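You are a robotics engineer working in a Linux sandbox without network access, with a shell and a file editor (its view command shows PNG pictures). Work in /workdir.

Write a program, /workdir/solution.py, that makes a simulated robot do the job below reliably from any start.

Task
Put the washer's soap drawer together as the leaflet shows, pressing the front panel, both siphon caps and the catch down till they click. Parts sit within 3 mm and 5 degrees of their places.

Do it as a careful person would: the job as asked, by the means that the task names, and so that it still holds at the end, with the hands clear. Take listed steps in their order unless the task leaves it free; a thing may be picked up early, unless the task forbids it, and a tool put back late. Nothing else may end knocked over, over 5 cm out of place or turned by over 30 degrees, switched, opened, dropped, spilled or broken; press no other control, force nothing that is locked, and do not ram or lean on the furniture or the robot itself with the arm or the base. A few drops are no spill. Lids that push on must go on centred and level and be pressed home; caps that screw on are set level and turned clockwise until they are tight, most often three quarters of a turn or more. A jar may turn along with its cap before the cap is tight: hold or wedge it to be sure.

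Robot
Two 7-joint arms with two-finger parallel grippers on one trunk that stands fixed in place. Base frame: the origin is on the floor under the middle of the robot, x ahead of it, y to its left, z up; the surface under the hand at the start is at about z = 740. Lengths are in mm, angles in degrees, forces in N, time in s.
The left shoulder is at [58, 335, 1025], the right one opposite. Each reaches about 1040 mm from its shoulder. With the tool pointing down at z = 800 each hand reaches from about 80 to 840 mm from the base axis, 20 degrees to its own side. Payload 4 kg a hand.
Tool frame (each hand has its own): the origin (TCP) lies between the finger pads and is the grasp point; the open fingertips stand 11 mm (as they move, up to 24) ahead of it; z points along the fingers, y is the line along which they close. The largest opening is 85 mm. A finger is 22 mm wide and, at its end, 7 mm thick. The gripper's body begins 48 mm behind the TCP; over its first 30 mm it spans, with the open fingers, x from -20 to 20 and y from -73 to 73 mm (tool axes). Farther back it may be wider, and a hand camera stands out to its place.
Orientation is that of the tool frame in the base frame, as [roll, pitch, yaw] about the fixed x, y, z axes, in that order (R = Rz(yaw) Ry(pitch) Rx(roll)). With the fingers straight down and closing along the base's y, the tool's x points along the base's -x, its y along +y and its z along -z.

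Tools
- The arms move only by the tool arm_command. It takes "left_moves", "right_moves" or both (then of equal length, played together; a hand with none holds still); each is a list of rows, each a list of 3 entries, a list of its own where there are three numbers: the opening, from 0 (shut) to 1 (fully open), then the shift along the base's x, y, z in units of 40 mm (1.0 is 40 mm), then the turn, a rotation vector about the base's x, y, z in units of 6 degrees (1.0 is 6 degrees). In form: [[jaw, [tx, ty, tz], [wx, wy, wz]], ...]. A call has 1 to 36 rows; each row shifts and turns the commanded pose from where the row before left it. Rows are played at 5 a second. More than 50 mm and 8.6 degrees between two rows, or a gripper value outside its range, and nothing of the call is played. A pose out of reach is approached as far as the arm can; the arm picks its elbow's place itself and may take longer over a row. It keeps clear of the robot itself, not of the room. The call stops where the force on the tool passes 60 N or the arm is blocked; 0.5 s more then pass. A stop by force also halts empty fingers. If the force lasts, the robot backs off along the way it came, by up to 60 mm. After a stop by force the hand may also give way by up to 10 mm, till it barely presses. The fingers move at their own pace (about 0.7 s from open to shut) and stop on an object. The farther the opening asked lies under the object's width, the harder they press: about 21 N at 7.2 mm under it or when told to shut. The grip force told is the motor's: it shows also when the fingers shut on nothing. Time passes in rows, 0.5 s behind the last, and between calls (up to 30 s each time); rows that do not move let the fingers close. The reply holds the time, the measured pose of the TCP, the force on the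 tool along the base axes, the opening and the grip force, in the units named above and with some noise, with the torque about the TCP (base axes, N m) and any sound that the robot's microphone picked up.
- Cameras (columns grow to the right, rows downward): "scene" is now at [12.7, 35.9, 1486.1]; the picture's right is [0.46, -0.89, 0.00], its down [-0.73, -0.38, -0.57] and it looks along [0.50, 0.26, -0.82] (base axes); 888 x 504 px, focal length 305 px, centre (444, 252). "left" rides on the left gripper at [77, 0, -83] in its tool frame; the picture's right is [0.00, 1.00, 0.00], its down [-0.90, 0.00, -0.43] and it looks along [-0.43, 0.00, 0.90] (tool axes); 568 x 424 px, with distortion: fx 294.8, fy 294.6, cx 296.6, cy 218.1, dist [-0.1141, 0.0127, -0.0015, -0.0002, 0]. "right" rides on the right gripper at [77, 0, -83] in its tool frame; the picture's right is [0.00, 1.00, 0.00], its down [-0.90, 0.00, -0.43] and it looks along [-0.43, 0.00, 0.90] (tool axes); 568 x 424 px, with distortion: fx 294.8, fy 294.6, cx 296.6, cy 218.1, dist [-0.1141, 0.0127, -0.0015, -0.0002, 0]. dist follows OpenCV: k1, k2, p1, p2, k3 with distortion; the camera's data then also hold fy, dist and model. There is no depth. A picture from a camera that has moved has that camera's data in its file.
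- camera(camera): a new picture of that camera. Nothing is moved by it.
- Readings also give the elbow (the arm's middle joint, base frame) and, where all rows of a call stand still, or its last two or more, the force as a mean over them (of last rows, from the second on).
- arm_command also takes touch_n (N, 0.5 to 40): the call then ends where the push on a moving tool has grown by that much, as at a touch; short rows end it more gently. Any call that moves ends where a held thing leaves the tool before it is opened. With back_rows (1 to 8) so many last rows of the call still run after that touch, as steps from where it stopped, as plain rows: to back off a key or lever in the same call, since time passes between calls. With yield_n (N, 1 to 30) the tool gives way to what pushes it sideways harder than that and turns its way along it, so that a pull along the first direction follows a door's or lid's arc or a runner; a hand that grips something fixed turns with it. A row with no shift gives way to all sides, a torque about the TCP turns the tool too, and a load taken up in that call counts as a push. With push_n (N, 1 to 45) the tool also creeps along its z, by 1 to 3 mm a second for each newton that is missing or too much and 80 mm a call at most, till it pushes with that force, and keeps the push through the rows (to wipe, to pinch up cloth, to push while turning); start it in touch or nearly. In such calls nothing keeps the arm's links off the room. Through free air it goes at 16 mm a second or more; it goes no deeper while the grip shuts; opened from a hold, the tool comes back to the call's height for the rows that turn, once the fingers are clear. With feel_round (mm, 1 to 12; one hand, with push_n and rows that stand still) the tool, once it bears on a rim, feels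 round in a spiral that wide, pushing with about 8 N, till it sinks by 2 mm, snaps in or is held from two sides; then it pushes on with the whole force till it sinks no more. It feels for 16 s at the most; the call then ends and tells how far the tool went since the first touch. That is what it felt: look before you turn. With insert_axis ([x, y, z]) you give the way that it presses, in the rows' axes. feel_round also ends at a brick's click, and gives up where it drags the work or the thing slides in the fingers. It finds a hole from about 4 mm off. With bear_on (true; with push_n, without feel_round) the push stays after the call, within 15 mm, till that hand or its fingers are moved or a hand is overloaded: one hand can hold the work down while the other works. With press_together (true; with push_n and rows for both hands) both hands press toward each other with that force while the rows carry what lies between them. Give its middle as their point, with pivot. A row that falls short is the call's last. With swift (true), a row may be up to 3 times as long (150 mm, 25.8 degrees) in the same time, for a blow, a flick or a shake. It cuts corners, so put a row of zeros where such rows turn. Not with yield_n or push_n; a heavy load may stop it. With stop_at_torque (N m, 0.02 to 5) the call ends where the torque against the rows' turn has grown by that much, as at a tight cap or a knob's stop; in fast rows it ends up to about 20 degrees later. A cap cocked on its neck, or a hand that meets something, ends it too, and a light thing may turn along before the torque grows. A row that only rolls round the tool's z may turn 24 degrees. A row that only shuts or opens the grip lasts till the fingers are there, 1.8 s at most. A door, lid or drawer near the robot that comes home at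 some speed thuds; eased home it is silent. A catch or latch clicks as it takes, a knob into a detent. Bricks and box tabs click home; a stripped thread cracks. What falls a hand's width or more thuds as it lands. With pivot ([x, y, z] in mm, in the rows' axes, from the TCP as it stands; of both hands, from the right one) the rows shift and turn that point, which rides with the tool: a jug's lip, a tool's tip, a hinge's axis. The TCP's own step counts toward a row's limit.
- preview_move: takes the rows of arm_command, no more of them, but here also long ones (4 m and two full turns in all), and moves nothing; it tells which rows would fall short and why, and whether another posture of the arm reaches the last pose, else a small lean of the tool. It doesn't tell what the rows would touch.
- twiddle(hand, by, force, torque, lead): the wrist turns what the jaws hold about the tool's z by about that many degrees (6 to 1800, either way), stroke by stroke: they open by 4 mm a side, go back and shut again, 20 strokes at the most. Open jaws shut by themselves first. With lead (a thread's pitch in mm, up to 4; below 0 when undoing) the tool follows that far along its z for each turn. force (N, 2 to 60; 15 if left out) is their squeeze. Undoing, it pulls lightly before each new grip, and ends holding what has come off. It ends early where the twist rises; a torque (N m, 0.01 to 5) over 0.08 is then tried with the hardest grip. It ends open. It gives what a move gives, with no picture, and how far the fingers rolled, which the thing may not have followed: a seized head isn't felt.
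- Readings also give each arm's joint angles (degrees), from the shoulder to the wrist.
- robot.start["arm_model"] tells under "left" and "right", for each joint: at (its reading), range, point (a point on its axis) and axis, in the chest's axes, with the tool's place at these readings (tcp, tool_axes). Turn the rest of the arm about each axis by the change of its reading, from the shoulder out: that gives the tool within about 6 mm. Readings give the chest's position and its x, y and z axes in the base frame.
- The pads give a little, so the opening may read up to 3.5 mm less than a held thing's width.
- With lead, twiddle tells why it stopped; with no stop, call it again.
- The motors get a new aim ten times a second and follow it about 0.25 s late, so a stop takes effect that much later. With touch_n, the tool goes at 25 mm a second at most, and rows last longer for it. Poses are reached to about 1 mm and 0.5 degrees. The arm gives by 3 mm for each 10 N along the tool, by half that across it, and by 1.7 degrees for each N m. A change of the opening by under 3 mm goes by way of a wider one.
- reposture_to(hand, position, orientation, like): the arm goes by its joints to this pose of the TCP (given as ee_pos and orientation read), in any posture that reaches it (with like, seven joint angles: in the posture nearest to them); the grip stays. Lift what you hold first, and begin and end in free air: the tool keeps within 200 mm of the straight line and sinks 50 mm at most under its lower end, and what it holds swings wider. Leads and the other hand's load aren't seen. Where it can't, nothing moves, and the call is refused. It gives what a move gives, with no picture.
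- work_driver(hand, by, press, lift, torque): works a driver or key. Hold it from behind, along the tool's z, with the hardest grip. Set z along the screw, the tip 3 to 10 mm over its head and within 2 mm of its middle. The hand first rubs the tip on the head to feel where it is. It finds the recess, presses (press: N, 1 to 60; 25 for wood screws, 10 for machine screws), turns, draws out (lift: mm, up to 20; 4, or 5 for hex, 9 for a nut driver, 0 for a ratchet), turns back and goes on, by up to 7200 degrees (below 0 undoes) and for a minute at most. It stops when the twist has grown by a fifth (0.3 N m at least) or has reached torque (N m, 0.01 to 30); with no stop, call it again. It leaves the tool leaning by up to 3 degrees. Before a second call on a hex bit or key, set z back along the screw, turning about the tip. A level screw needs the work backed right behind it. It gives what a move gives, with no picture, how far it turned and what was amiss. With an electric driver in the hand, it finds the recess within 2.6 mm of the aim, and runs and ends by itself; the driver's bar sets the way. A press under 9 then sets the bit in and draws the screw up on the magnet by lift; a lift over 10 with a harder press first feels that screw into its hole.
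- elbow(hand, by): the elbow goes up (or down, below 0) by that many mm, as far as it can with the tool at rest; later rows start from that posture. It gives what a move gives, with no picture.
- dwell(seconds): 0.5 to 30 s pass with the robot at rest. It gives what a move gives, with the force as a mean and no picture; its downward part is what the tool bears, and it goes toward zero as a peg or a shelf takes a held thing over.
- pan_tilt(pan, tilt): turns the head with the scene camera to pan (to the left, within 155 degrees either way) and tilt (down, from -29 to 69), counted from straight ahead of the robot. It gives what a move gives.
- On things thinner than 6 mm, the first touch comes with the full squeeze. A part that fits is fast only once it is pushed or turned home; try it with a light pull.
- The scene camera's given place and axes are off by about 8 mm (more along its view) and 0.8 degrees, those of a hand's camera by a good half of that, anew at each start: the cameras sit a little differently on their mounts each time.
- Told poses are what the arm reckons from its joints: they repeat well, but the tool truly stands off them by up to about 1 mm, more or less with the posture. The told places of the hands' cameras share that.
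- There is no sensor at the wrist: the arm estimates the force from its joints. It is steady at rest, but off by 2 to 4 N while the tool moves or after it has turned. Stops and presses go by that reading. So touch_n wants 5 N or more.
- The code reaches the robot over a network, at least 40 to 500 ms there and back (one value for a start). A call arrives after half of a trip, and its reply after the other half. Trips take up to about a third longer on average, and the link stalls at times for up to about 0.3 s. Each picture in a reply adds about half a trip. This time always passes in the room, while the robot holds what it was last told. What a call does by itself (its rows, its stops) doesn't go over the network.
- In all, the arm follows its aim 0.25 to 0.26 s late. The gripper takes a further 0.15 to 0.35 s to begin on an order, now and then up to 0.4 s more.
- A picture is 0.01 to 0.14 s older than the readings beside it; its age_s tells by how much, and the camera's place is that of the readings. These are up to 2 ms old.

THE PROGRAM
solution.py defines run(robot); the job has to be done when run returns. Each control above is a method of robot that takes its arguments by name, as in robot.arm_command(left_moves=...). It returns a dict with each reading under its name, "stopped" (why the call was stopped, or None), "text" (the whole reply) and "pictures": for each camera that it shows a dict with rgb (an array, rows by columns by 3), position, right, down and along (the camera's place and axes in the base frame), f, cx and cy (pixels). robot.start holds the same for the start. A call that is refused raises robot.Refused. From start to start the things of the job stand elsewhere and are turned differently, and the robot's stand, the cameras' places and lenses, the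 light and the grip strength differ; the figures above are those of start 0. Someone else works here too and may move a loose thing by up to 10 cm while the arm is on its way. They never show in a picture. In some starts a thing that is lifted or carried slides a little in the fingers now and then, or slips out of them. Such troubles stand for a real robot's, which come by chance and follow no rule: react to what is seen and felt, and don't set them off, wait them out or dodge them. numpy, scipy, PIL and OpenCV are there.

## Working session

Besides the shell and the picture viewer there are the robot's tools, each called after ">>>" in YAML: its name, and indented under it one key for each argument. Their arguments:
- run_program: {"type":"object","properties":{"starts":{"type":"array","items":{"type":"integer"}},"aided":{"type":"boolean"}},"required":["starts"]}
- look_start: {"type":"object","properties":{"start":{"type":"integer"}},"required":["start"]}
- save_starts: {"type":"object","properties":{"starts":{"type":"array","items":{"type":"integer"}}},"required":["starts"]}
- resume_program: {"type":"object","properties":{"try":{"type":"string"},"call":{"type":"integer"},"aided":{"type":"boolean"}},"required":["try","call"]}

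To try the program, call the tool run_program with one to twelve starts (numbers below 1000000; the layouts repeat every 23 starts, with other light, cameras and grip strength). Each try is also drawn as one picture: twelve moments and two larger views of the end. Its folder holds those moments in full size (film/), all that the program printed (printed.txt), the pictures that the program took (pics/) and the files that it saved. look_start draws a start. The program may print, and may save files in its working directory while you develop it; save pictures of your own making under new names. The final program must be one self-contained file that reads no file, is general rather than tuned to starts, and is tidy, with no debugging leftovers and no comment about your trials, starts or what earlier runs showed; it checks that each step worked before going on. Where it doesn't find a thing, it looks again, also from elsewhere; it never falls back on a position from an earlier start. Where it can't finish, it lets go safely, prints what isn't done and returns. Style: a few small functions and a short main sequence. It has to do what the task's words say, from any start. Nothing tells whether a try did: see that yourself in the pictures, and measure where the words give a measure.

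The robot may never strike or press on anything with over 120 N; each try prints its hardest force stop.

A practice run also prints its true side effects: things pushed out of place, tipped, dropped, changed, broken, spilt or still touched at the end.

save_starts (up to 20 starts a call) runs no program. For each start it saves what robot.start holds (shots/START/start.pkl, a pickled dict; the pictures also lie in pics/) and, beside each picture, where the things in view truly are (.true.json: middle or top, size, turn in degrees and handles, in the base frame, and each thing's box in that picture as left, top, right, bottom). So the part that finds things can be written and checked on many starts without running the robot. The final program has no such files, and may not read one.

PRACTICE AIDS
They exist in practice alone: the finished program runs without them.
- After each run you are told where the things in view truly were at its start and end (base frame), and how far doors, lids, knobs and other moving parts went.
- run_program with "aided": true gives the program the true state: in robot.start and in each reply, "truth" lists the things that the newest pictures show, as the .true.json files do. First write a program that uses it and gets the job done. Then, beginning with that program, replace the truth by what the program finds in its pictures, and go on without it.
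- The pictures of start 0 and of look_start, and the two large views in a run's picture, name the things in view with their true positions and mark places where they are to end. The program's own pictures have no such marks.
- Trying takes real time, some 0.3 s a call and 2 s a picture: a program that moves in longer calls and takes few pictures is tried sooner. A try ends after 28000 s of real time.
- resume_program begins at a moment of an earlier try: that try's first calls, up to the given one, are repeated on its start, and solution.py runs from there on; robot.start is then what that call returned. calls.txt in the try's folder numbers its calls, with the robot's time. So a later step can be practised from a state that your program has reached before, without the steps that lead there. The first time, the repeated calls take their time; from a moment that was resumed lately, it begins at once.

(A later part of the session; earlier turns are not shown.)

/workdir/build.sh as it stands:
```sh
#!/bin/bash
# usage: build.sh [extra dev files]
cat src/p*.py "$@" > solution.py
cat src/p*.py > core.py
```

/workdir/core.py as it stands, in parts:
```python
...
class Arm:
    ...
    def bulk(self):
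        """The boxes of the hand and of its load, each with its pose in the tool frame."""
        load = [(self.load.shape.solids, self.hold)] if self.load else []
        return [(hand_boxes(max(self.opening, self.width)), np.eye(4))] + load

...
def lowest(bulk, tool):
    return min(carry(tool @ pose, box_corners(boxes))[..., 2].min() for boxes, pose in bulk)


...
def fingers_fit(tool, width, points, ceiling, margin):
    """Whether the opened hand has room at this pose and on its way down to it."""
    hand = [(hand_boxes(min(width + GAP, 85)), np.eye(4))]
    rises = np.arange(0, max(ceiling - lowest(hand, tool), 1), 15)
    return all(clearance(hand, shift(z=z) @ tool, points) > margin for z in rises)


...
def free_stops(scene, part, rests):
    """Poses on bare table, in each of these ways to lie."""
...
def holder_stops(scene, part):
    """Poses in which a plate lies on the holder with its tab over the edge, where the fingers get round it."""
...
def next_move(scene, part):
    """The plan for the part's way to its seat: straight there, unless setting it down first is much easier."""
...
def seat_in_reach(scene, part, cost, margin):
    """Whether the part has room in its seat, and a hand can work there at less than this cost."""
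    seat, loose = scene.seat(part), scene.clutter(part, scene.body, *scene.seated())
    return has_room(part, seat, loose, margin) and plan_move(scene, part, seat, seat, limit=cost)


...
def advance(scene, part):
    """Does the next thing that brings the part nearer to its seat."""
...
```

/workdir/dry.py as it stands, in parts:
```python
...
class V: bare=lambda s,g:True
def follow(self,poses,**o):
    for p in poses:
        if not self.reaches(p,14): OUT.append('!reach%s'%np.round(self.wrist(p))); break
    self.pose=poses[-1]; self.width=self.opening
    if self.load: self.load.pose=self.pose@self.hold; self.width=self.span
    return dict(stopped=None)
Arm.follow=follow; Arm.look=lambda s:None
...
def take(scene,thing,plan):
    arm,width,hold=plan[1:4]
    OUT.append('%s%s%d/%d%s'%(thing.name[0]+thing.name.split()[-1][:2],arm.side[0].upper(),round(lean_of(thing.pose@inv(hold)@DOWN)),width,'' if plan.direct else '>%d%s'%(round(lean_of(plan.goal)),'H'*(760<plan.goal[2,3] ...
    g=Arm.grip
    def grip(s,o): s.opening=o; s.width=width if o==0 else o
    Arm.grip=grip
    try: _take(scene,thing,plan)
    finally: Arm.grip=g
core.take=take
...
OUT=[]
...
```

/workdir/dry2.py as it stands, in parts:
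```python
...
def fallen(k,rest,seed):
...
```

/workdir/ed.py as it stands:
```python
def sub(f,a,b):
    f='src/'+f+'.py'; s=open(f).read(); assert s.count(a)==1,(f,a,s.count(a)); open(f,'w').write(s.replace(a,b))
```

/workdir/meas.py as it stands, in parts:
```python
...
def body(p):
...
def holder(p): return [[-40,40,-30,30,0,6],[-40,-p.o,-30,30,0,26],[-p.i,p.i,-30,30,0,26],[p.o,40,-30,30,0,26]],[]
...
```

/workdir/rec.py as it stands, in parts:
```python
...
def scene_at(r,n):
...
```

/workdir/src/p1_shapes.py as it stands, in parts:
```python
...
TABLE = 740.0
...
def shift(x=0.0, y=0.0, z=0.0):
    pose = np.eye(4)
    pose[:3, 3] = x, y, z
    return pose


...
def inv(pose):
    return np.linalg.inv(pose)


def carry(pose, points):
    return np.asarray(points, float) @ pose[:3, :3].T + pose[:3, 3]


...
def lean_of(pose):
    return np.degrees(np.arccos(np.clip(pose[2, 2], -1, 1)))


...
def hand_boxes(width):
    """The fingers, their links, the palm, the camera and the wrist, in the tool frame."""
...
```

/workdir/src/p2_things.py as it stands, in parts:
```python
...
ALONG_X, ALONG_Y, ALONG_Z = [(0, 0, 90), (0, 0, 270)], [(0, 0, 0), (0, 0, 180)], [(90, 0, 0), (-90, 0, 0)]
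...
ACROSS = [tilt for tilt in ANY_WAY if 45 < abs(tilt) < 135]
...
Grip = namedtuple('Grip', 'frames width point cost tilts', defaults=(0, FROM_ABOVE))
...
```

```bash
cd /workdir && cat src/p3_see.py; cat dry2.py; cat rec.py
```

```text
# ---------------------------------------------------------------- pictures

CAMERA = shift(77, 0, -83) @ turn(y=-25.5) @ turn(z=90)
WOOD = (0.33, 0.37)
TINTS = {'wood': [WOOD, (0.25, 0.25), (0.35, 0.5), (0.2, 0.38)], 'white': [(0, 0)],
         'orange': [(0.62, 1.1), (0.52, 0.58), (0.47, 0.36), (0.45, 0.78)], 'yellow': [(0.14, 1.3), (0.1, 0.78)],
         'blue': [(-0.5, -0.62), (-0.15, -0.4)], 'teal': [(-0.9, -0.04), (-0.5, 0.03)], 'green': [(-0.65, 0.65), (-0.3, 0.53)]}


def tint_of(rgb):
    logs = np.log(rgb + 4)
    return logs[..., :2] - logs[..., 1:]


def sample(image, pixels):
    pixels = pixels.astype(np.float32)
    return cv2.remap(image, pixels[..., 0], pixels[..., 1], cv2.INTER_LINEAR, borderMode=cv2.BORDER_REPLICATE)


class View:
    """A picture of a hand camera, with the hand as it stood."""

    def __init__(self, arm, picture):
        self.arm, self.tool, self.width = arm, arm.pose, arm.width
        self.rgb = picture['rgb'].astype(np.float32)
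        self.size = np.array(self.rgb.shape[1::-1])
        self.lens = np.array([[picture['f'], 0, picture['cx']], [0, picture['fy'], picture['cy']], [0, 0, 1]])
        self.distortion = np.array(picture['dist'], float)

    @property
    def camera(self):
        return self.tool @ self.arm.mount

    def project(self, points, pose=np.eye(4)):
        """The pixels of points given in the frame of the pose; points out of sight land outside the picture."""
        local = carry(inv(self.camera) @ pose, points)
        x, y = local[..., 0] / np.maximum(local[..., 2], 1.0), local[..., 1] / np.maximum(local[..., 2], 1.0)
        k1, k2, p1, p2 = self.distortion[:4]
        r2 = np.minimum(x * x + y * y, 2.5)
        scale = 1 + k1 * r2 + k2 * r2 * r2 + 2 * np.clip(p1 * y + p2 * x, -0.01, 0.01)
        return np.stack([x * scale + p2 * r2, y * scale + p1 * r2], -1) * self.lens.diagonal()[:2] + self.lens[:2, 2]

    def at_height(self, pixels, z):
        """Where the rays through these pixels come down to that height."""
        flat = cv2.undistortPoints(np.array(pixels, float).reshape(-1, 1, 2), self.lens, self.distortion)[:, 0]
        eye, rays = self.camera[:3, 3], np.c_[flat, np.ones(len(flat))] @ self.camera[:3, :3].T
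        return eye + rays * (z - eye[2]) / np.minimum(rays[:, 2:], -0.05)

    def over_table(self, edge):
        """The pixels that have the table behind them."""
        x, y, _ = self.at_height(np.indices(self.size).T, TABLE).T
        return ((x > edge) & (x < 1100) & (abs(y) < 590)).reshape(self.size[::-1])

    def frames(self, pixels):
        return (pixels > 4).all(-1) & (pixels < self.size - 5).all(-1)

    def shows(self, points, others=()):
        """Which points lie in the picture and are hidden neither by the hand nor by the other things."""
        seen, eye = self.frames(self.project(points)), self.camera[:3, 3]
        for boxes, pose in [(hand_boxes(self.width)[:8], self.tool)] + [(t.shape.solids, t.pose) for t in others]:
            back = inv(pose)
            seen[seen] = ~box_hides(boxes + [-1.2, 1.2] * 3, carry(back, points[seen]), carry(back, eye))
        return seen

    def bare(self, points):
        """Whether only the table's wood shows at these points."""
        pixels = self.project(points)
        return self.frames(pixels).all() and sample(np.float32(self.colours['wood']), pixels[None]).mean() > 0.9

    def outline(self, hulls, pose):
        """The pixels that a shape covers."""
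        mask = np.zeros(self.rgb.shape[:2], np.uint8)
        pixels = (np.clip(self.project(np.vstack(hulls), pose), -3000, 3000) * 8).round().astype(np.int32)
        for part in np.split(pixels, np.cumsum([len(hull) for hull in hulls])[:-1]):
            cv2.fillConvexPoly(mask, cv2.convexHull(part), 1, shift=3)
        return mask

    def covered(self, things):
        """The pixels that the fingers or these things cover."""
        mask = self.outline(box_corners(hand_boxes(self.width)[:8]), self.tool)
        for thing in things:
            mask |= self.outline(thing.shape.hulls, thing.pose)
        return cv2.dilate(mask, np.ones((5, 5))) > 0

    @cached_property
    def colours(self):
        """A mask for each colour, told by its tint and brightness beside those of the table's wood."""
        smooth = cv2.GaussianBlur(self.rgb, (0, 0), 0.7)
        tint, light = tint_of(smooth) - np.float32(self.arm.cast), smooth.mean(2)
        nearest = np.argmin([np.min([(tint[..., 0] - a) ** 2 + (tint[..., 1] - b) ** 2 for a, b in tints], 0)
                             for tints in TINTS.values()], 0)
        masks = {colour: nearest == i for i, colour in enumerate(TINTS)}
        light /= np.median(light[masks['wood']]) if masks['wood'].any() else 100
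        pale, patch = masks['white'], np.ones((9, 9))
        return masks | {'white': pale & (light > 0.8), 'grey': pale & (light < 1.3), 'orange': masks['orange'] & (light > 0.55),
                        'bright': cv2.morphologyEx(np.uint8(pale & (light > 1.3)), cv2.MORPH_OPEN, patch) > 0,
                        'slate': cv2.blur(np.float32(pale & (light < 0.9) & (tint.sum(2) < -0.02)), patch.shape) > 0.4}


def colour_cast(views):
    """How far a camera's tints are off, from the wood that fills most of the table."""
    spots = np.array(list(itertools.product(range(420, 720, 8), range(-500, 500, 8), [TABLE])))
    tints = np.vstack([tint_of(sample(v.rgb, v.project(spots[v.shows(spots)])[None])[0]) for v in views])
    return np.median(tints[tints.sum(1) > np.percentile(tints.sum(1), 30)], 0) - WOOD


# ---------------------------------------------------------------- measuring by edges

STANDS_OUT = {'white': (0.3, 0.5, 0.9), 'yellow': (0.2, 0.8, -1), 'blue': (-0.8, -0.2, 1), 'orange': (1.2, -0.6, -0.6),
              'green': (-0.9, 1.4, -0.5), 'teal': (-1, 0.5, 0.5)}


def probe(view, thing, pose, pivot, others, reach):
    """For each edge point in sight: how its pixel moves across the edge with each of the six ways to move
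    about the pivot, how sharply the picture changes there, in half pixels from -reach to reach, and whether
    the point lies on an outline."""
    eye = carry(inv(pose), view.camera[:3, 3])
    points, along, inward = thing.shape.edges(eye)
    if thing.colour != 'white':
        inward[box_hides(thing.shape.boxes, points, eye, beyond=True)] = 0
    pixels = view.project(points, pose)
    tangent, inward = (view.project(points + 0.5 * way, pose) - pixels for way in (along, inward))
    length = np.linalg.norm(tangent, axis=1)
    keep = view.shows(carry(pose, points), others) & (length > 0.15)
    if not keep.any():
        return np.zeros((0, 6)), np.zeros((0, 4 * reach + 1)), np.zeros(0, bool)
    points, pixels, tangent = carry(inv(pivot) @ pose, points[keep]), pixels[keep], tangent[keep] / length[keep, None]
    normal = tangent[:, ::-1] * [-1, 1]
    slopes = [((view.project(points, pivot @ twist(0.01 * e)) - pixels) * normal).sum(1) / 0.01 for e in np.eye(6)]
    across = pixels[:, None] + np.arange(-reach - 0.5, reach + 0.6, 0.5)[:, None] * normal[:, None]
    profile = sum(sample(view.rgb, across + k * tangent[:, None]) for k in (-1, 0, 1)) / 3
    change, side = profile[:, 2:] - profile[:, :-2], np.sign((inward[keep] * normal).sum(1))[:, None]
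    if thing.colour not in STANDS_OUT:
        return np.transpose(slopes), np.linalg.norm(change, axis=2) * np.where(side, 1.0, 0.5), side[:, 0] != 0
    change = change @ STANDS_OUT[thing.colour]
    return np.transpose(slopes), np.where(side, np.maximum(change * side, 0), 0.4 * abs(change)), side[:, 0] != 0


def best_try(slopes, worth, leeway):
    """Of many small moves within the leeway, the one that lays the most edge points on edges."""
    rng, best = np.random.default_rng(0), np.zeros(6)
    stride = 1 + len(slopes) // 700
    slopes, worth = slopes[::stride], worth[::stride]
    for spread, count in ((1, 4000), (0.3, 800), (0.1, 300)):
        tries = np.vstack([best, best + rng.uniform(-spread, spread, (count, 6)) * leeway])
        columns = np.clip(2 * slopes @ tries.T + worth.shape[1] / 2, 0, worth.shape[1] - 1).astype(int)
        best = tries[np.take_along_axis(worth, columns, 1).sum(0).argmax()]
    return best


def nearest_edges(sharpness, reach):
    """For each edge point the offset to the likeliest edge, and how far that edge is to be trusted."""
    before, here, after = sharpness[:, :-2], sharpness[:, 1:-1], sharpness[:, 2:]
    steps = np.arange(-reach + 0.5, reach, 0.5)
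    worth = ((here >= before) & (here > after)) * np.sqrt(here) * np.exp(-(steps / reach) ** 2 * 1.4)
    pick = np.arange(len(here)), worth.argmax(1)
    offset = steps[pick[1]] + 0.25 * (before - after)[pick] / np.minimum(before - 2 * here + after, -1e-6)[pick]
    trust = (worth[pick] > 0) * np.clip((here[pick] - 3) / 10, 0, 1)
    return np.where(trust > 0, offset, 0), trust


def fit(thing, pose, views, others, leeway, pivot=None):
    """The pose that lays the thing's edges on those in the views, and the share of its outlines that then match.
    The leeway (three turns, three shifts) is how far the given pose may be off about the pivot."""
    pivot = shift(*carry(pose, thing.shape.middle)) if pivot is None else pivot
    leeway, moved, match = np.array(leeway, float), np.zeros(6), 0.0
    for reach in (20, 3, 2, 2, 2):
        now = pivot @ twist(moved)
        probes = [probe(view, thing, now @ inv(pivot) @ pose, now, others, reach) for view in views]
        slopes, sharpness, outline = (np.concatenate(column) for column in zip(*probes))
        if outline.sum() < 8:
            return pose, 0.0
        if reach == 20:
            moved = best_try(slopes, sharpness / (sharpness + 15) * np.where(outline, 1, 0.5)[:, None], leeway)
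            continue
        offset, trust = nearest_edges(sharpness, reach)
        match = np.mean((trust * (abs(offset) < 0.5 + 0.3 * np.linalg.norm(slopes[:, 3:], axis=1)))[outline])
        weight = trust * np.where(outline, 2, 0.7) / (1 + (offset / (0.3 * reach)) ** 2) ** 2 * min(1, 300 / len(trust))
        step = np.linalg.solve(slopes.T @ (slopes * weight[:, None]) + np.diag(leeway ** -2.0),
                               slopes.T @ (weight * offset) - moved / leeway ** 2)
        moved = untwist(twist(moved) @ twist(step))
    return pivot @ twist(moved) @ inv(pivot) @ pose, match


def evidence(view, thing, pose, match):
    """By how many the outline points that match outnumber those that don't."""
    return (2 * match - 1) * probe(view, thing, pose, pose, [], 2)[2].sum()


def calibrate(arm, body, views, others):
    """Corrects the camera's place on the hand, so that the body stands still on the table in all views."""
    start = body.pose

    def misfit(p, sights):
        arm.mount = CAMERA @ twist(p[:6])
        body.pose = shift(*start[:2, 3] + p[6:8], TABLE) @ turn(z=yaw_of(start) + p[8])
        gaps = [(view.project(points, body.pose) - pixels).ravel() for view, points, pixels in sights]
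        return np.concatenate([gap / np.sqrt(len(gap)) for gap in gaps] + [0.1 * p[:6] / [0.5, 0.5, 0.5, 4, 4, 6]])

    for leeway in ([0.7, 0.7, 2.5, 11, 11, 12], [0.5, 0.5, 1.5, 6, 6, 6], [0.3, 0.3, 0.7, 3, 3, 3]):
        sights = []
        for view in views:
            pose, match = fit(body, body.pose, [view], others, leeway)
            points = body.shape.creases[0][::5]
            points = points[view.shows(carry(pose, points))]
            if match > 0.7 and len(points) > 100:
                sights.append((view, points, view.project(points, pose)))
        error = np.linalg.norm(misfit(least_squares(misfit, np.zeros(9), args=(sights,)).x, sights))
    return len(sights) >= 3 and error < 0.6 * np.sqrt(len(sights))


# ---------------------------------------------------------------- finding

Found = namedtuple('Found', 'score pose play')
FLIPS = [UPRIGHT, (0, 0, 180), (180, 0, 0), (0, 180, 0)]
SLANTS = [(45, 0, 0), (135, 0, 0), (0, 45, 0), (0, 90, 0)]
ON_WHITE = {'white': 'bright', 'grey': 'slate'}


def rim_pattern(shape, yaw, cell):
    """The tops of the body's walls from above, as bright lines."""
    pattern = np.zeros((141, 141), np.float32)
    for hull in shape.hulls:
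        if hull[:, 2].max() == RIM:
            corners = (carry(turn(z=yaw), hull)[:, 1::-1] / cell + 70) * 8
            cv2.fillConvexPoly(pattern, cv2.convexHull(corners.round().astype(np.int32)), 1, shift=3)
    return cv2.GaussianBlur(pattern, (0, 0), 1.0) - cv2.GaussianBlur(pattern, (0, 0), 3.0)


def guess_body(body, views):
    """Seeks the pattern of the body's walls in each view, redrawn as seen from straight above."""
    cell, guesses = 2.0, []
    grid = np.stack(np.meshgrid(np.arange(250, 1020, cell), np.arange(-460, 500, cell), TABLE + RIM, indexing='ij'), -1)[:, :, 0]
    patterns = {yaw: rim_pattern(body.shape, yaw, cell) for yaw in range(0, 360, 3)}
    for view in views:
        light, pixels = np.log(view.rgb[..., 2] + 10), view.project(grid)
        plan = sample(light, pixels)
        clear = view.frames(pixels) * (1 - sample(np.float32(view.covered([])), pixels))
        ridges = np.clip(plan - cv2.medianBlur(plan, 5), 0, 0.15) * clear * sample(np.float32(view.colours['white']), pixels)
        for yaw, pattern in patterns.items():
            _, score, _, (column, row) = cv2.minMaxLoc(cv2.matchTemplate(np.float32(ridges), pattern, cv2.TM_CCORR))
            guesses.append((score, view, shift(*grid[row + 70, column + 70] - [0, 0, RIM]) @ turn(z=yaw)))
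    return max(guesses, key=lambda guess: guess[0])[1:]


def find_edge(views):
    """Where the table begins: at the sharpest step from the pale floor to the wood."""
    xs, darker = np.arange(260, 520, 3.0), 0
    grid = np.stack(np.meshgrid(xs, np.arange(-550, 551, 10), TABLE, indexing='ij'), -1)[:, :, 0]
    for view in views:
        pixels = view.project(grid)
        light, seen = sample(np.log(view.rgb[..., 2] + 10), pixels), view.frames(pixels)
        darker = darker + (np.clip(light[:-2] - light[2:], 0, 0.3) * seen[:-2] * seen[2:]).sum(1)
    return xs[1 + darker.argmax()]


def find_leaflet(views, others):
    """The pose at which the sheet is white and the table in front of it and beside it is not."""
    sheet = [(x, 0.454 * s, 0.891 * s) for x in range(-200, 201, 20) for s in (8, 25, 60, 100, 150)]
    around = [(x, y, 0) for x in range(-200, 201, 20) for y in (-8, -25)]
    around += [(x, 0.454 * s, 0.891 * s) for x in (-245, -220, 220, 245) for s in range(0, 120, 15)]
    points, signs = np.array(sheet + around), np.r_[np.ones(len(sheet)), -np.ones(len(around))]
    votes = [np.pad(np.float32(1.0 * v.colours['white'] - v.colours['wood'])[1:-1, 1:-1], 1) * ~v.covered(others) for v in views]

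    def pose_of(p):
        return shift(p[0], p[1], TABLE) @ turn(z=p[2])

    def misfit(p):
        return -sum(sample(vote, view.project(points, pose_of(p))[None])[0] @ signs for view, vote in zip(views, votes))

    return pose_of(differential_evolution(misfit, [(600, 1050), (-400, 400), (-125, -55)], seed=0, polish=False).x)


def overlap(hulls, pose, sights):
    """How well the shape's outline and the patches of its colour agree, from 0 to 1."""
    both = either = 0
    for view, patch, hidden in sights:
        if view.frames(view.project(hulls[0].mean(0), pose)):
            outline = view.outline(hulls, pose)
            x, y, w, h = cv2.boundingRect(outline)
            pad = 4 + min(w, h) // 3
            near = np.s_[max(y - pad, 0):y + h + pad, max(x - pad, 0):x + w + pad]
            outline = outline[near] > 0
            both += (outline & patch[near]).sum()
            either += (outline | patch[near]).sum() - 0.85 * (outline & hidden[near]).sum()
    return both / max(either, 1)


def sights_of(scene, part, views):
    """For each view the patches of the part's colour, and the pixels where it could be hidden. A part that
    is astray is also sought on the body, by a colour that stands out there."""
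    pale = [thing for thing in scene.others(part) if thing.colour in (part.colour, 'white')]
    alike = [thing for thing in pale if thing.colour != 'white' or thing is scene.leaflet]
    for view in views:
        patch = view.colours[part.colour] & ~view.covered(pale)
        if part.astray:
            patch |= view.colours[ON_WHITE.get(part.colour, part.colour)] & ~view.covered(alike)
        hidden = ~patch & (view.covered(pale) | view.colours['teal'] | view.colours['green'])
        yield view, patch & view.over_table(scene.edge), hidden


def likelihood(part, pose, views, others):
    """How likely the part is this way round: more so if its mark shows where the pose has it, less so if
    the mark is missing there or the part would be upside down."""
    contrasts = []
    for view in views if part.mark else []:
        normal, dark, pale = part.mark
        sight, points = carry(inv(pose), view.camera[:3, 3]) - dark[0], carry(pose, np.vstack([dark, pale]))
        if sight @ normal > sight @ sight / 900 and view.shows(points, others).all():
            light = np.log(sample(view.rgb, view.project(points)[None])[0].mean(1) + 4)
            contrasts.append(np.median(light[len(dark):]) - np.percentile(light[:len(dark)], 25))
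    weight = np.interp(max(contrasts), [0.1, 0.3], [0.6, 1.6]) if contrasts else 1.0
    return weight * (0.85 if lean_of(pose) > 135 else 1)


def guess_poses(part, sights, hulls, rests, lifts):
    """For each patch, rest and height the likeliest (x, y, yaw, height, lean about x, lean about y)."""
    for (view, patch, _), rest, lift in itertools.product(sights, rests, lifts):
        _, _, sizes, middles = cv2.connectedComponentsWithStats(np.uint8(patch))
        height = carry(part.resting(0, 0, turn(*rest), lift), np.vstack(hulls))[:, 2].mean()
        for area, middle in [(area, middle) for area, middle in zip(sizes[1:, 4], middles[1:]) if area > 30]:
            x, y, _ = view.at_height(middle, height)[0]
            expected = max(1, view.outline(hulls, part.resting(x, y, turn(*rest), lift)).sum())
            if 0.2 < area / expected < 4:
                yield [(rest, np.array([x, y, yaw, lift, 0, 0])) for yaw in range(0, 360, 15)]


def search(scene, part, views, rests, lifts, play):
    """The pose that best explains the patches of the part's colour and then its edges."""
    others, free = scene.others(part), 6 if play is PERCHED else 3
    sights = list(sights_of(scene, part, views))
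    hulls = [np.maximum(hull, [-np.inf, -np.inf, 20 if play is LEANING else 0]) for hull in part.shape.hulls]

    def pose_of(rest, p, flip=UPRIGHT):
        return part.resting(p[0], p[1], turn(z=p[2]) @ turn(*p[4:]) @ turn(*rest) @ turn(*flip), abs(p[3]))

    def misfit(guess):
        return -overlap(hulls, pose_of(*guess), sights)

    def refined(guess):
        rest, p = guess
        result = minimize(lambda q: misfit((rest, np.r_[q, p[free:]])), p[:free], method='Nelder-Mead', options=dict(
            initial_simplex=p[:free] + np.eye(free + 1, free) * 1.5 * (free + 2), xatol=0.3, fatol=0.005))
        poses = [pose_of(rest, np.r_[result.x, p[free:]], flip) for flip in FLIPS[:4 if part.astray else 2]]
        around = others + [make_holder(level(poses[0]))] * (play is LEANING)
        lean, height = play if play is PERCHED else FLAT
        fits = [fit(part, pose, views, around, [2 * lean, 2 * lean, 3, 5, 5, 2 * height]) for pose in poses]
        pose, match = max(fits, key=lambda f: f[1] * likelihood(part, f[0], views, others))
        return Found(-result.fun * match, pose, play)

    guesses = sorted((min(turned, key=misfit) for turned in guess_poses(part, sights, hulls, rests, lifts)), key=misfit)
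    return best_of(map(refined, guesses[:2 + 2 * len(rests)]))


def best_of(finds):
    return max(finds, key=lambda found: found.score, default=Found(0.0, None, FLAT))


def find_standing(scene, part, views):
    return search(scene, part, views, [UPRIGHT], [part.foot], LEANING if part.foot else FLAT)


def find_fallen(scene, part, views):
    """Seeks the part standing, lying on the table, and lying anyhow in or on other things; the plainer
    explanation wins unless another fits clearly better."""
    rests = part.rests[:3]
    finds = [find_standing(scene, part, views), search(scene, part, views, rests, [0], FLAT),
             search(scene, part, views, {UPRIGHT, *rests, *SLANTS}, [4, 30, 56], PERCHED)]
    return best_of(found._replace(score=found.score * bias) for found, bias in zip(finds, (1.08, 1.0, 0.9)))
"""dry run of fallen parts: dry2.py part_index rest_x,rest_y n"""
from dry import *
def fallen(k,rest,seed):
    rng=np.random.default_rng(seed); sc=scene_of(seed%23); sc.edge=380; part=sc.parts[k]
    if any(p.pose is None for p in sc.parts): sc.parts=[p for p in sc.parts if p.pose is not None or p is part]
    if part.pose is None: part.pose=shift(560,-200,TABLE)
    for p in sc.parts[:sc.parts.index(part)]: p.seated=True
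    sc.place(sc.body,sc.body.pose); pts=sc.clutter(part); a,b=part.pose[:2,3],sc.seat(part)[:2,3]
    while True:
        x,y=a+(b-a)*rng.uniform(0,.9)+rng.normal(0,40,2); pose=part.resting(x,y,turn(z=rng.uniform(0,360))@turn(*rest))
        if x>400 and has_room(part,pose,pts,1) and np.abs(carry(inv(sc.body.pose),[x,y,0])[:2]/[84,100]).max()>1: break
    part.pose=pose
    for a in sc.arms: a.pose=a.rest
    sc.views=[V()]; sc.surveyed=True
    return sc,part
if __name__=='__main__':
  k=int(sys.argv[1]); rest=tuple(map(int,sys.argv[2].split(',')))+(0,); ok=0; N=int(sys.argv[3])
  for seed in range(N):
    sc,part=fallen(k,rest,seed); OUT.clear(); t0=time.time(); at=np.r_[carry(part.pose,part.shape.middle)[:2],yaw_of(part.pose)].round()
    try:
        for _ in range(14):
            if part.seated: break
            if not sc.surveyed: survey(sc,False)
            advance(sc,part)
    except (Trouble,SystemError) as e: OUT.append('TROUBLE '+str(e)[:30])
    ok+=part.seated
    if not part.seated or len(sys.argv)>4: print(seed,at,' '.join(OUT),round(time.time()-t0,1))
  print(part.name,rest,ok,'of',N)
"""rebuild the scene of a FALLEN record and dry-run the recovery: rec.py RUN view..."""
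from dry import *
import vw
def scene_at(r,n):
    f=[f for f in vw.getview(r,n).fits if 'edge' in f][-1]
    sc=Scene(vw.R); T={t.name:t for t in sc.parts+[sc.body,sc.holder,sc.leaflet]}
    for name,p in f['others']: T[name].pose=p
    part=T[f['name']]; part.pose=f['pose']; sc.edge=f['edge']
    for p in sc.parts: p.seated=p.pose is not None and p is not part and np.allclose(p.pose,sc.seat(p),atol=1)
    for a in sc.arms: a.pose=a.rest
    sc.views=[V()]; sc.surveyed=True
    return sc,part
if __name__=='__main__':
  for n in sys.argv[2:]:
    sc,part=scene_at(sys.argv[1],int(n)); OUT.clear(); t0=time.time()
    try:
        for _ in range(14):
            if part.seated: break
            if not sc.surveyed: survey(sc,False)
            advance(sc,part)
    except (Trouble,SystemError) as e: OUT.append('TROUBLE '+str(e)[:30])
    print(n,part.name,' '.join(OUT),round(time.time()-t0,1))
```

```bash
cd /workdir && sed -i "s/'H'\*(760<plan.goal\[2,3\]<770)/'H'*int(760<plan.goal[2,3]<770)/" dry.py && ./build.sh && time timeout 500 python dry2.py 5 90,0 16 v
```

```text
0 [744.  96. 122.] pcoL6/50>90 TROUBLE the powder comb cannot be put  7.1
1 [758. -55. -18.] pcoR18/50>90H pcoR26/26 4.2
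2 [551. -70. -42.] pcoR0/70>90H pcoR42/26 3.8
3 [ 557. -197. -150.] pcoR2/50>90H pcoR2/50>90H pcoR50/26 5.9
4 [639. -10.  63.] pcoR2/50>90H pcoR34/26 3.8
5 [ 858. -158.   84.] pcoR22/50>90 pcoR6/50>90 pcoL50/26 9.5
6 [ 772. -227.  135.] pcoR6/50>90H pcoR2/50>90H pcoR34/26 5.7
7 [ 697. -138.  -64.] pcoR4/70>90H pcoR4/70>90H pcoL42/26 7.4
8 [715. -88. 152.] pcoR4/70>90H pcoR50/26 4.1
9 [ 813. -396.   23.] pcoR12/70>90 TROUBLE the powder comb cannot be put  5.9
10 [ 733. -157.  122.] pcoR0/70>90 TROUBLE the powder comb cannot be put  8.3
11 [ 790. -232.   10.] TROUBLE no hand can bring the powder c 1.4
12 [ 792. -176.   65.] pcoR12/70>90 TROUBLE the powder comb cannot be put  6.6
13 [ 860. -137.    1.] pcoR36/70>90 TROUBLE the powder comb cannot be put  6.0
14 [ 616. -215.  -50.] pcoR2/50>90H pcoR26/26 3.6
15 [ 631. -124.  -20.] pcoR2/50>90H pcoR50/26 3.4
powder comb (90, 0, 0) 10 of 16
real	1m29.701s
user	1m25.680s
sys	0m2.642s
```

```bash
cd /workdir && cat > t34.py <<'E'
from dry2 import *
import core
_cw=core.cheapest_way; L=[]
def cw(*a):
    r=_cw(*a); L.append(r); return r
core.cheapest_way=cw
for seed in (0,9,10,12,11):
    sc,part=fallen(5,(90,0,0),seed); OUT.clear()
    print('seed',seed,'holder',None if sc.holder.pose is None else sc.holder.pose[:2,3].round(), len(list(holder_stops(sc,part))), len(list(free_stops(sc,part,part.rests))))
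    for _ in range(2):
        L.clear()
        try: advance(sc,part)
        except Trouble as e: print('T',e)
        print(len(L),[ (round(c),l) for c,l in L[-1:] if c<1e9], OUT)
E
timeout 500 python t34.py 2>&1 | sed 's/np.int64//g'
```

```text
seed 0 holder [705. -88.] 50 240
72 [(237, [((151), (1), (14)), ((48), (14), (2))])] ['pcoL6/50>90']
T the powder comb cannot be put in as it is held
130 [(2, [((593), (0), (2))])] ['pcoL6/50>90']
seed 9 holder None 0 240
47 [(256, [((590), (1), (199)), ((344), (199), (2))])] ['pcoR12/70>90']
T the powder comb cannot be put in as it is held
124 [(0, [((592), (0), (2))])] ['pcoR12/70>90']
seed 10 holder None 0 240
39 [(241, [((569), (0), (33)), ((54), (33), (2))])] ['pcoR0/70>90']
T the powder comb cannot be put in as it is held
242 [] ['pcoR0/70>90']
seed 12 holder [ 734. -236.] 50 240
66 [(255, [((503), (0), (35)), ((350), (35), (2))])] ['pcoR12/70>90']
T the powder comb cannot be put in as it is held
162 [(0, [((593), (0), (2))])] ['pcoR12/70>90']
seed 11 holder [ 740. -308.] 50 240
T no hand can bring the powder comb to its place
13 [(0, [((299), (0), (2))])] []
T no hand can bring the powder comb to its place
13 [(0, [((299), (0), (2))])] []
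```

```bash
cd /workdir && python - <<'E'
s=open('dry.py').read()
s=s.replace("    self.pose=poses[-1]; self.width=self.opening\n","    self.pose=poses[-1]; self.width=self.opening\n    if o.get('touch_n')==6: self.pose=shift(z=max(0,TABLE-2-lowest(self.bulk(),self.pose)))@self.pose\n")
open('dry.py','w').write(s)
E
time timeout 280 python dry2.py 5 90,0 16 v; time timeout 280 python dry2.py 6 90,0 16 v
```

```text
0 [744.  96. 122.] pcoL6/50>90 pcoL50/26 5.6
1 [758. -55. -18.] pcoR18/50>90H pcoR34/26 4.1
2 [551. -70. -42.] pcoR0/70>90H pcoR42/26 4.1
3 [ 557. -197. -150.] pcoR2/50>90H pcoR2/50>90H pcoR2/50>90H pcoR2/50>90H pcoR2/50>90H pcoR2/50>90H pcoR2/50>90H 17.9
4 [639. -10.  63.] pcoR2/50>90H pcoR34/26 3.3
5 [ 858. -158.   84.] pcoR22/50>90 pcoL50/26 5.7
6 [ 772. -227.  135.] pcoR6/50>90H pcoR2/50>90H pcoR2/50>90H pcoR2/50>90H pcoR2/50>90H pcoR2/50>90H pcoR2/50>90H 24.1
7 [ 697. -138.  -64.] pcoR4/70>90H pcoR4/70>90H pcoL42/26 5.6
8 [715. -88. 152.] pcoR4/70>90H pcoR50/26 2.7
9 [ 813. -396.   23.] pcoR12/70>90 TROUBLE the powder comb cannot be put  3.9
10 [ 733. -157.  122.] pcoR0/70>90 TROUBLE the powder comb cannot be put  6.2
11 [ 790. -232.   10.] TROUBLE no hand can bring the powder c 1.0
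12 [ 792. -176.   65.] pcoR12/70>90 TROUBLE the powder comb cannot be put  6.1
13 [ 860. -137.    1.] pcoR36/70>90 pcoR50/26 4.8
14 [ 616. -215.  -50.] pcoR2/50>90H pcoR26/26 3.3
15 [ 631. -124.  -20.] pcoR2/50>90H pcoR50/26 3.6
powder comb (90, 0, 0) 10 of 16
0 [583. -31. -96.] lgaR24/70>90H lgaR50/26 5.7
1 [ 693.  -28. -136.] lgaL28/70>90H lgaR26/26 4.3
2 [556. -38.  54.] lgaR0/70>90H lgaR50/26 3.5
3 [ 528. -189. -150.] lgaR2/50>90H lgaR50/26 3.6
4 [ 519.   -3. -129.] lgaR6/50>90H lgaL50/26 4.9
5 [778. -33. -56.] lgaR18/50>90H lgaR42/26 2.8
6 [ 609. -224.  127.] lgaR6/50>90H lgaR42/26 4.6
7 [701. -47.  81.] lgaR0/70>90H lgaR42/26 3.4
8 [705. -17. 134.] lgaR14/50>90H lgaL26/26 4.6
9 [ 775. -411.   23.] lgaR6/50>90 lgaR50/26 3.3
10 [ 717. -197.  122.] lgaR2/50>90 lgaL50/26 3.9
11 [ 754. -217.   10.] lgaR2/50>90H lgaR50/26 2.7
12 [ 647. -244.  -78.] lgaR2/50>90H lgaR34/26 4.7
13 [ 824. -155.    1.] lgaR24/70>90H lgaR50/26 4.0
14 [ 755. -134. -177.] lgaR14/50>90H lgaR42/26 4.6
15 [ 654. -165.   16.] lgaR2/50>90H lgaR50/26 4.6
liquid gate (90, 0, 0) 16 of 16
real	1m44.708s
user	1m40.563s
sys	0m4.290s

real	1m7.612s
user	1m4.876s
sys	0m2.894s
```

```bash
cd /workdir && cat > t34.py <<'E'
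from dry2 import *
import core
_cw=core.cheapest_way; L=[]
def cw(*a):
    r=_cw(*a); L.append(r); return r
core.cheapest_way=cw
_nm=core.next_move
def nm(sc,part):
    L.clear(); p=_nm(sc,part); print('  next',len(L),[ (round(c) if c<1e9 else c,l) for c,l in L[-3:]], p and round(p.cost)); return p
core.next_move=nm
for seed in (3,6,9,10,12):
    sc,part=fallen(5,(90,0,0),seed); OUT.clear()
    print('seed',seed,'holder',None if sc.holder.pose is None else sc.holder.pose[:2,3].round(), len(list(holder_stops(sc,part))), len(list(free_stops(sc,part,part.rests))))
    for _ in range(4):
        try: advance(sc,part)
        except Trouble as e: print('T',e); break
        print(OUT, part.pose[:3,3].round(1))
E
timeout 500 python t34.py 2>&1 | sed 's/np.int64//g'
```

```text
seed 3 holder [ 647. -225.] 50 240
  next 12 [(131, [((401), (0), (243)), ((304), (243), (2))]), (131, [((424), (0), (243)), ((304), (243), (2))]), (133, [((401), (0), (245)), ((304), (245), (2))])] 133
['pcoR2/50>90H'] [ 574.5 -227.4  776.8]
  next 34 [(197, [((592), (0), (21)), ((401), (21), (243)), ((304), (243), (2))]), (197, [((592), (0), (136)), ((424), (136), (243)), ((304), (243), (2))]), (199, [((592), (0), (21)), ((401), (21), (245)), ((304), (245), (2))])] 199
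['pcoR2/50>90H'] [ 441.6 -127.2  741.8]
  next 30 [(75, [((173), (0), (2))]), (131, [((401), (0), (243)), ((304), (243), (2))]), (133, [((401), (0), (245)), ((304), (245), (2))])] 133
['pcoR2/50>90H', 'pcoR2/50>90H'] [ 441.6 -127.2  776.8]
  next 34 [(197, [((592), (0), (21)), ((401), (21), (243)), ((304), (243), (2))]), (197, [((592), (0), (136)), ((424), (136), (243)), ((304), (243), (2))]), (199, [((592), (0), (21)), ((401), (21), (245)), ((304), (245), (2))])] 199
['pcoR2/50>90H', 'pcoR2/50>90H'] [ 441.6 -127.2  741.8]
seed 6 holder [ 692. -169.] 50 240
  next 3 [(np.float64(inf), []), (140, [((402), (0), (243)), ((305), (243), (2))]), (141, [((402), (0), (245)), ((306), (245), (2))])] 141
['pcoR6/50>90H'] [ 747.2 -251.4  776.8]
  next 60 [(200, [((592), (0), (25)), ((401), (25), (243)), ((305), (243), (2))]), (200, [((592), (0), (155)), ((424), (155), (243)), ((305), (243), (2))]), (202, [((592), (0), (25)), ((401), (25), (245)), ((306), (245), (2))])] 202
['pcoR6/50>90H'] [ 441.6 -127.2  741.8]
  next 51 [(76, [((197), (1), (2))]), (132, [((401), (0), (243)), ((305), (243), (2))]), (134, [((401), (0), (245)), ((306), (245), (2))])] 134
['pcoR6/50>90H', 'pcoR2/50>90H'] [ 441.6 -127.2  776.8]
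  next 54 [(198, [((592), (0), (25)), ((401), (25), (243)), ((305), (243), (2))]), (198, [((592), (0), (126)), ((424), (126), (243)), ((305), (243), (2))]), (200, [((592), (0), (25)), ((401), (25), (245)), ((306), (245), (2))])] 200
['pcoR6/50>90H', 'pcoR2/50>90H'] [ 441.6 -127.2  741.8]
seed 9 holder None 0 240
  next 46 [(255, [((590), (1), (48)), ((48), (48), (2))]), (255, [((590), (1), (48)), ((49), (48), (2))]), (256, [((590), (1), (199)), ((344), (199), (2))])] 256
['pcoR12/70>90'] [ 798.9 -364.   776.8]
  next 2 [(np.float64(inf), []), (np.float64(inf), [])] None
T the powder comb cannot be put in as it is held
seed 10 holder None 0 240
  next 38 [(240, [((569), (0), (64)), ((54), (64), (2))]), (241, [((569), (0), (64)), ((55), (64), (2))]), (241, [((569), (0), (33)), ((54), (33), (2))])] 241
['pcoR0/70>90'] [ 702.6 -175.6  776.8]
  next 2 [(np.float64(inf), []), (np.float64(inf), [])] None
T the powder comb cannot be put in as it is held
seed 12 holder [ 734. -236.] 50 240
  next 63 [(255, [((503), (0), (35)), ((422), (35), (243)), ((307), (243), (2))]), (255, [((503), (0), (81)), ((403), (81), (243)), ((307), (243), (2))]), (255, [((503), (0), (35)), ((350), (35), (2))])] 255
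['pcoR12/70>90'] [ 760.6 -160.9  776.8]
  next 40 [(228, [((593), (0), (270)), ((447), (270), (188)), ((147), (188), (2))]), (229, [((593), (0), (280)), ((447), (280), (188)), ((147), (188), (2))]), (np.float64(inf), [])] None
T the powder comb cannot be put in as it is held
```

```bash
cd /workdir && python - <<'E'
s=open('dry.py').read()
s=s.replace("    def grip(s,o): s.opening=o; s.width=width if o==0 else o\n","    def grip(s,o):\n        s.opening=o; s.width=max(width,o)\n        s.pose=shift(z=max(0,TABLE-3.5-lowest([(hand_boxes(s.width),np.eye(4))],s.pose)))@s.pose\n")
open('dry.py','w').write(s)
E
time timeout 280 python dry2.py 5 90,0 16 v
```

```text
0 [744.  96. 122.] pcoL6/50>90 pcoL50/26 3.9
1 [758. -55. -18.] pcoR18/50>90H pcoR34/26 2.8
2 [551. -70. -42.] pcoR0/70>90H pcoR42/26 2.6
3 [ 557. -197. -150.] pcoR2/50>90H pcoR2/50>90H pcoR2/50>90H pcoR2/50>90H pcoR2/50>90H pcoR2/50>90H pcoR2/50>90H 14.0
4 [639. -10.  63.] pcoR2/50>90H pcoR34/26 2.7
5 [ 858. -158.   84.] pcoR22/50>90 pcoL50/26 4.2
6 [ 772. -227.  135.] pcoR6/50>90H pcoR2/50>90H pcoR2/50>90H pcoR2/50>90H pcoR2/50>90H pcoR2/50>90H pcoR2/50>90H 18.4
7 [ 697. -138.  -64.] pcoR4/70>90H pcoL42/26 3.1
8 [715. -88. 152.] pcoR4/70>90H pcoR50/26 2.9
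9 [ 813. -396.   23.] pcoR12/70>90 pcoR50/26 3.1
10 [ 733. -157.  122.] pcoR0/70>90 pcoL50/26 3.1
11 [ 790. -232.   10.] TROUBLE no hand can bring the powder c 0.8
12 [ 792. -176.   65.] pcoR12/70>90 pcoR50/26 4.1
13 [ 860. -137.    1.] pcoR36/70>90 pcoR50/26 3.7
14 [ 616. -215.  -50.] pcoR2/50>90H pcoR26/26 2.5
15 [ 631. -124.  -20.] pcoR2/50>90H pcoR50/26 2.6
powder comb (90, 0, 0) 13 of 16
real	1m16.277s
user	1m13.358s
sys	0m3.044s
```

```bash
cd /workdir && python - <<'E'
from ed import sub
sub('p5_plan','''        return fingers_fit(places[i] @ tools[k], widths[k], np.vstack([points, own]),
                           max(ceiling, own[:, 2].max(initial=0)), 1.5 - slack[k] / 2)''','''        margin = 1.5 - slack[k] * (0.5 if i == len(turns) else 1.5)
        return fingers_fit(places[i] @ tools[k], widths[k], np.vstack([points, own]),
                           max(ceiling, own[:, 2].max(initial=0)), margin)''')
E
./build.sh; time timeout 280 python dry2.py 5 90,0 16 v; timeout 100 python rec.py 029_start13 128; cat inj2.py; cat inj.sh; cat sm.sh
```

```text
0 [744.  96. 122.] pcoL6/50>90 pcoL50/26 3.9
1 [758. -55. -18.] pcoR18/50>90H pcoR34/26 2.7
2 [551. -70. -42.] pcoR0/70>90H pcoR42/26 3.5
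3 [ 557. -197. -150.] pcoR2/50>90H pcoR50/26 2.6
4 [639. -10.  63.] pcoR2/50>90H pcoR34/26 2.8
5 [ 858. -158.   84.] pcoR22/50>90 pcoL50/26 4.5
6 [ 772. -227.  135.] pcoR6/50>90H pcoR34/26 2.5
7 [ 697. -138.  -64.] pcoR4/70>90H pcoL42/26 2.8
8 [715. -88. 152.] pcoR4/70>90H pcoR50/26 2.3
9 [ 813. -396.   23.] pcoR12/70>90 pcoR50/26 3.0
10 [ 733. -157.  122.] pcoR0/70>90 pcoL50/26 3.0
11 [ 790. -232.   10.] TROUBLE no hand can bring the powder c 0.8
12 [ 792. -176.   65.] pcoR12/70>90 pcoR50/26 3.8
13 [ 860. -137.    1.] pcoR36/70>90 pcoR50/26 3.6
14 [ 616. -215.  -50.] pcoR2/50>90H pcoR42/26 2.5
15 [ 631. -124.  -20.] pcoR2/50>90H pcoR50/26 2.5
powder comb (90, 0, 0) 15 of 16
128 powder comb TROUBLE no hand can bring the powder c 1.9
# lays each plate flat on the table once, so that it has to be picked up lying (aided runs only)
SKIP = ['front panel', 'yellow siphon cap', 'blue siphon cap', 'yellow grille', 'blue grille', 'tablet sieve', 'release catch']; DROP = []; WHERE = (0, 1)
_insert2 = insert; FAKE = Counter()
def insert(scene, arm, goal):
    part = arm.load; FAKE[part.name] += 1
    if FAKE[part.name] > 1: return _insert2(scene, arm, goal)
    stops = list(free_stops(scene, part, [UPRIGHT])); np.random.default_rng(int(arm.pose[0, 3])).shuffle(stops)
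    plan = next(filter(None, (plan_move(scene, part, part.pose, shift(z=4) @ s @ turn(x=20), limit=60) for s in stops)))
    set_down(scene, arm, plan.goal); log('INJECTED', part.name, 'laid'); raise Trouble('laid down')
#!/bin/bash
# one line per event of an injection run
for r in runs/$1*; do echo "== $r"
python3 - $r <<'P'
import re,sys
out=[]
for l in open(sys.argv[1]+'/log.txt'):
    l=re.sub(r'\s+',' ',l.replace('array','').replace('siphon ','')).strip(); t=l.split(' ')[0].split('.')[0]
    if 'INJECTED' in l: out.append('\n'+t+' DROP '+l.split('INJECTED ')[1])
    elif 'FALLEN' in l:
        m=re.search(r'FALLEN (.*?) (None|\[.*?\]) (\d\.\d\d) (.) v(\d+)-(\d+)(.*)',l)
        if int(m[6])-int(m[5])==2:
            p=[float(x) for x in re.findall(r'-?\d+',m[2])]; q=[float(x) for x in re.findall(r'-?\d+(?=\.)',m[7])][-4:]
            ok=len(p)==4==len(q) and max(abs(a-b) for a,b in zip(p[:3],q))<4 and abs(p[3]-q[3])<10
            out.append('<%s v%s %s%s z%d/%d%s>'%(m[1].split()[-1],m[5],m[4],m[3],q[2] if q else 0,q[3] if q else 0,'' if ok else ' WRONG%s'%m[2].replace('. ',' ')))
    elif 'TROUBLE' in l: out.append('!'+t+' '+re.sub('the |out of the fingers','',l.split(' ',4)[4])+';')
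    elif m:=re.search('GAVE UP|NO PLAN|FINISHED|SET DOWN|BODY SLID|.*Error.*|END',l): out.append(m[0])
print(' '.join(out).strip())
P
done
#!/bin/bash
# short summary of a run's logs
for r in runs/$1*; do echo "== $r"; grep -E "TROUBLE|INJECTED|SKIPPED|NO PLAN|SLIP|FALLEN|FINISHED|SET DOWN|BODY|Error|END|pop|thud|press [0-9]|PLAN.* pick .*tilts ([3-9][0-9]|[0-9]+ [3-9][0-9])${2:+|$2}" $r/log.txt | cut -c1-${W:-140}; done
real	0m48.793s
user	0m47.288s
sys	0m1.667s
```

```bash
cd /workdir && cat > t35.py <<'E'
from rec import *
sc,part=scene_at('029_start13',128)
print(part.pose.round(2), lean_of(part.pose)); print('in body', (inv(sc.body.pose)@part.pose).round(2), carry(inv(sc.body.pose)@part.pose,part.shape.corners).min(0),carry(inv(sc.body.pose)@part.pose,part.shape.corners).max(0))
print(bool(seat_in_reach(sc,part,50,2.5)))
for g in ([],[Grip(ALONG_X,26,(0,0,62),40,[t for t in ACROSS if abs(t)>=72])]):
    part.grips=part.grips+g; part.__dict__.pop('grasps',None)
    p=next_move(sc,part); print(p and (p.cost,p.width,p.direct))
E
python t35.py
```

```text
[[ -0.26   0.75   0.62 686.75]
 [ -0.97  -0.19  -0.17 -29.74]
 [ -0.01  -0.64   0.77 743.29]
 [  0.     0.     0.     1.  ]] 39.625232187139275
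in body [[ -0.22   0.75   0.62  33.96]
 [ -0.98  -0.17  -0.15 -51.72]
 [ -0.01  -0.64   0.77   3.24]
 [  0.     0.     0.     1.  ]] [ 27.51 -83.43   2.39] [ 81.32 -27.32  58.31]
True
None
None
```

```bash
cd /workdir && time timeout 560 python dry.py | grep -E "TROUBLE|!reach" ; ./build.sh dev.py inj2.py
```

```text
real	1m18.635s
user	1m17.948s
sys	0m0.859s
```

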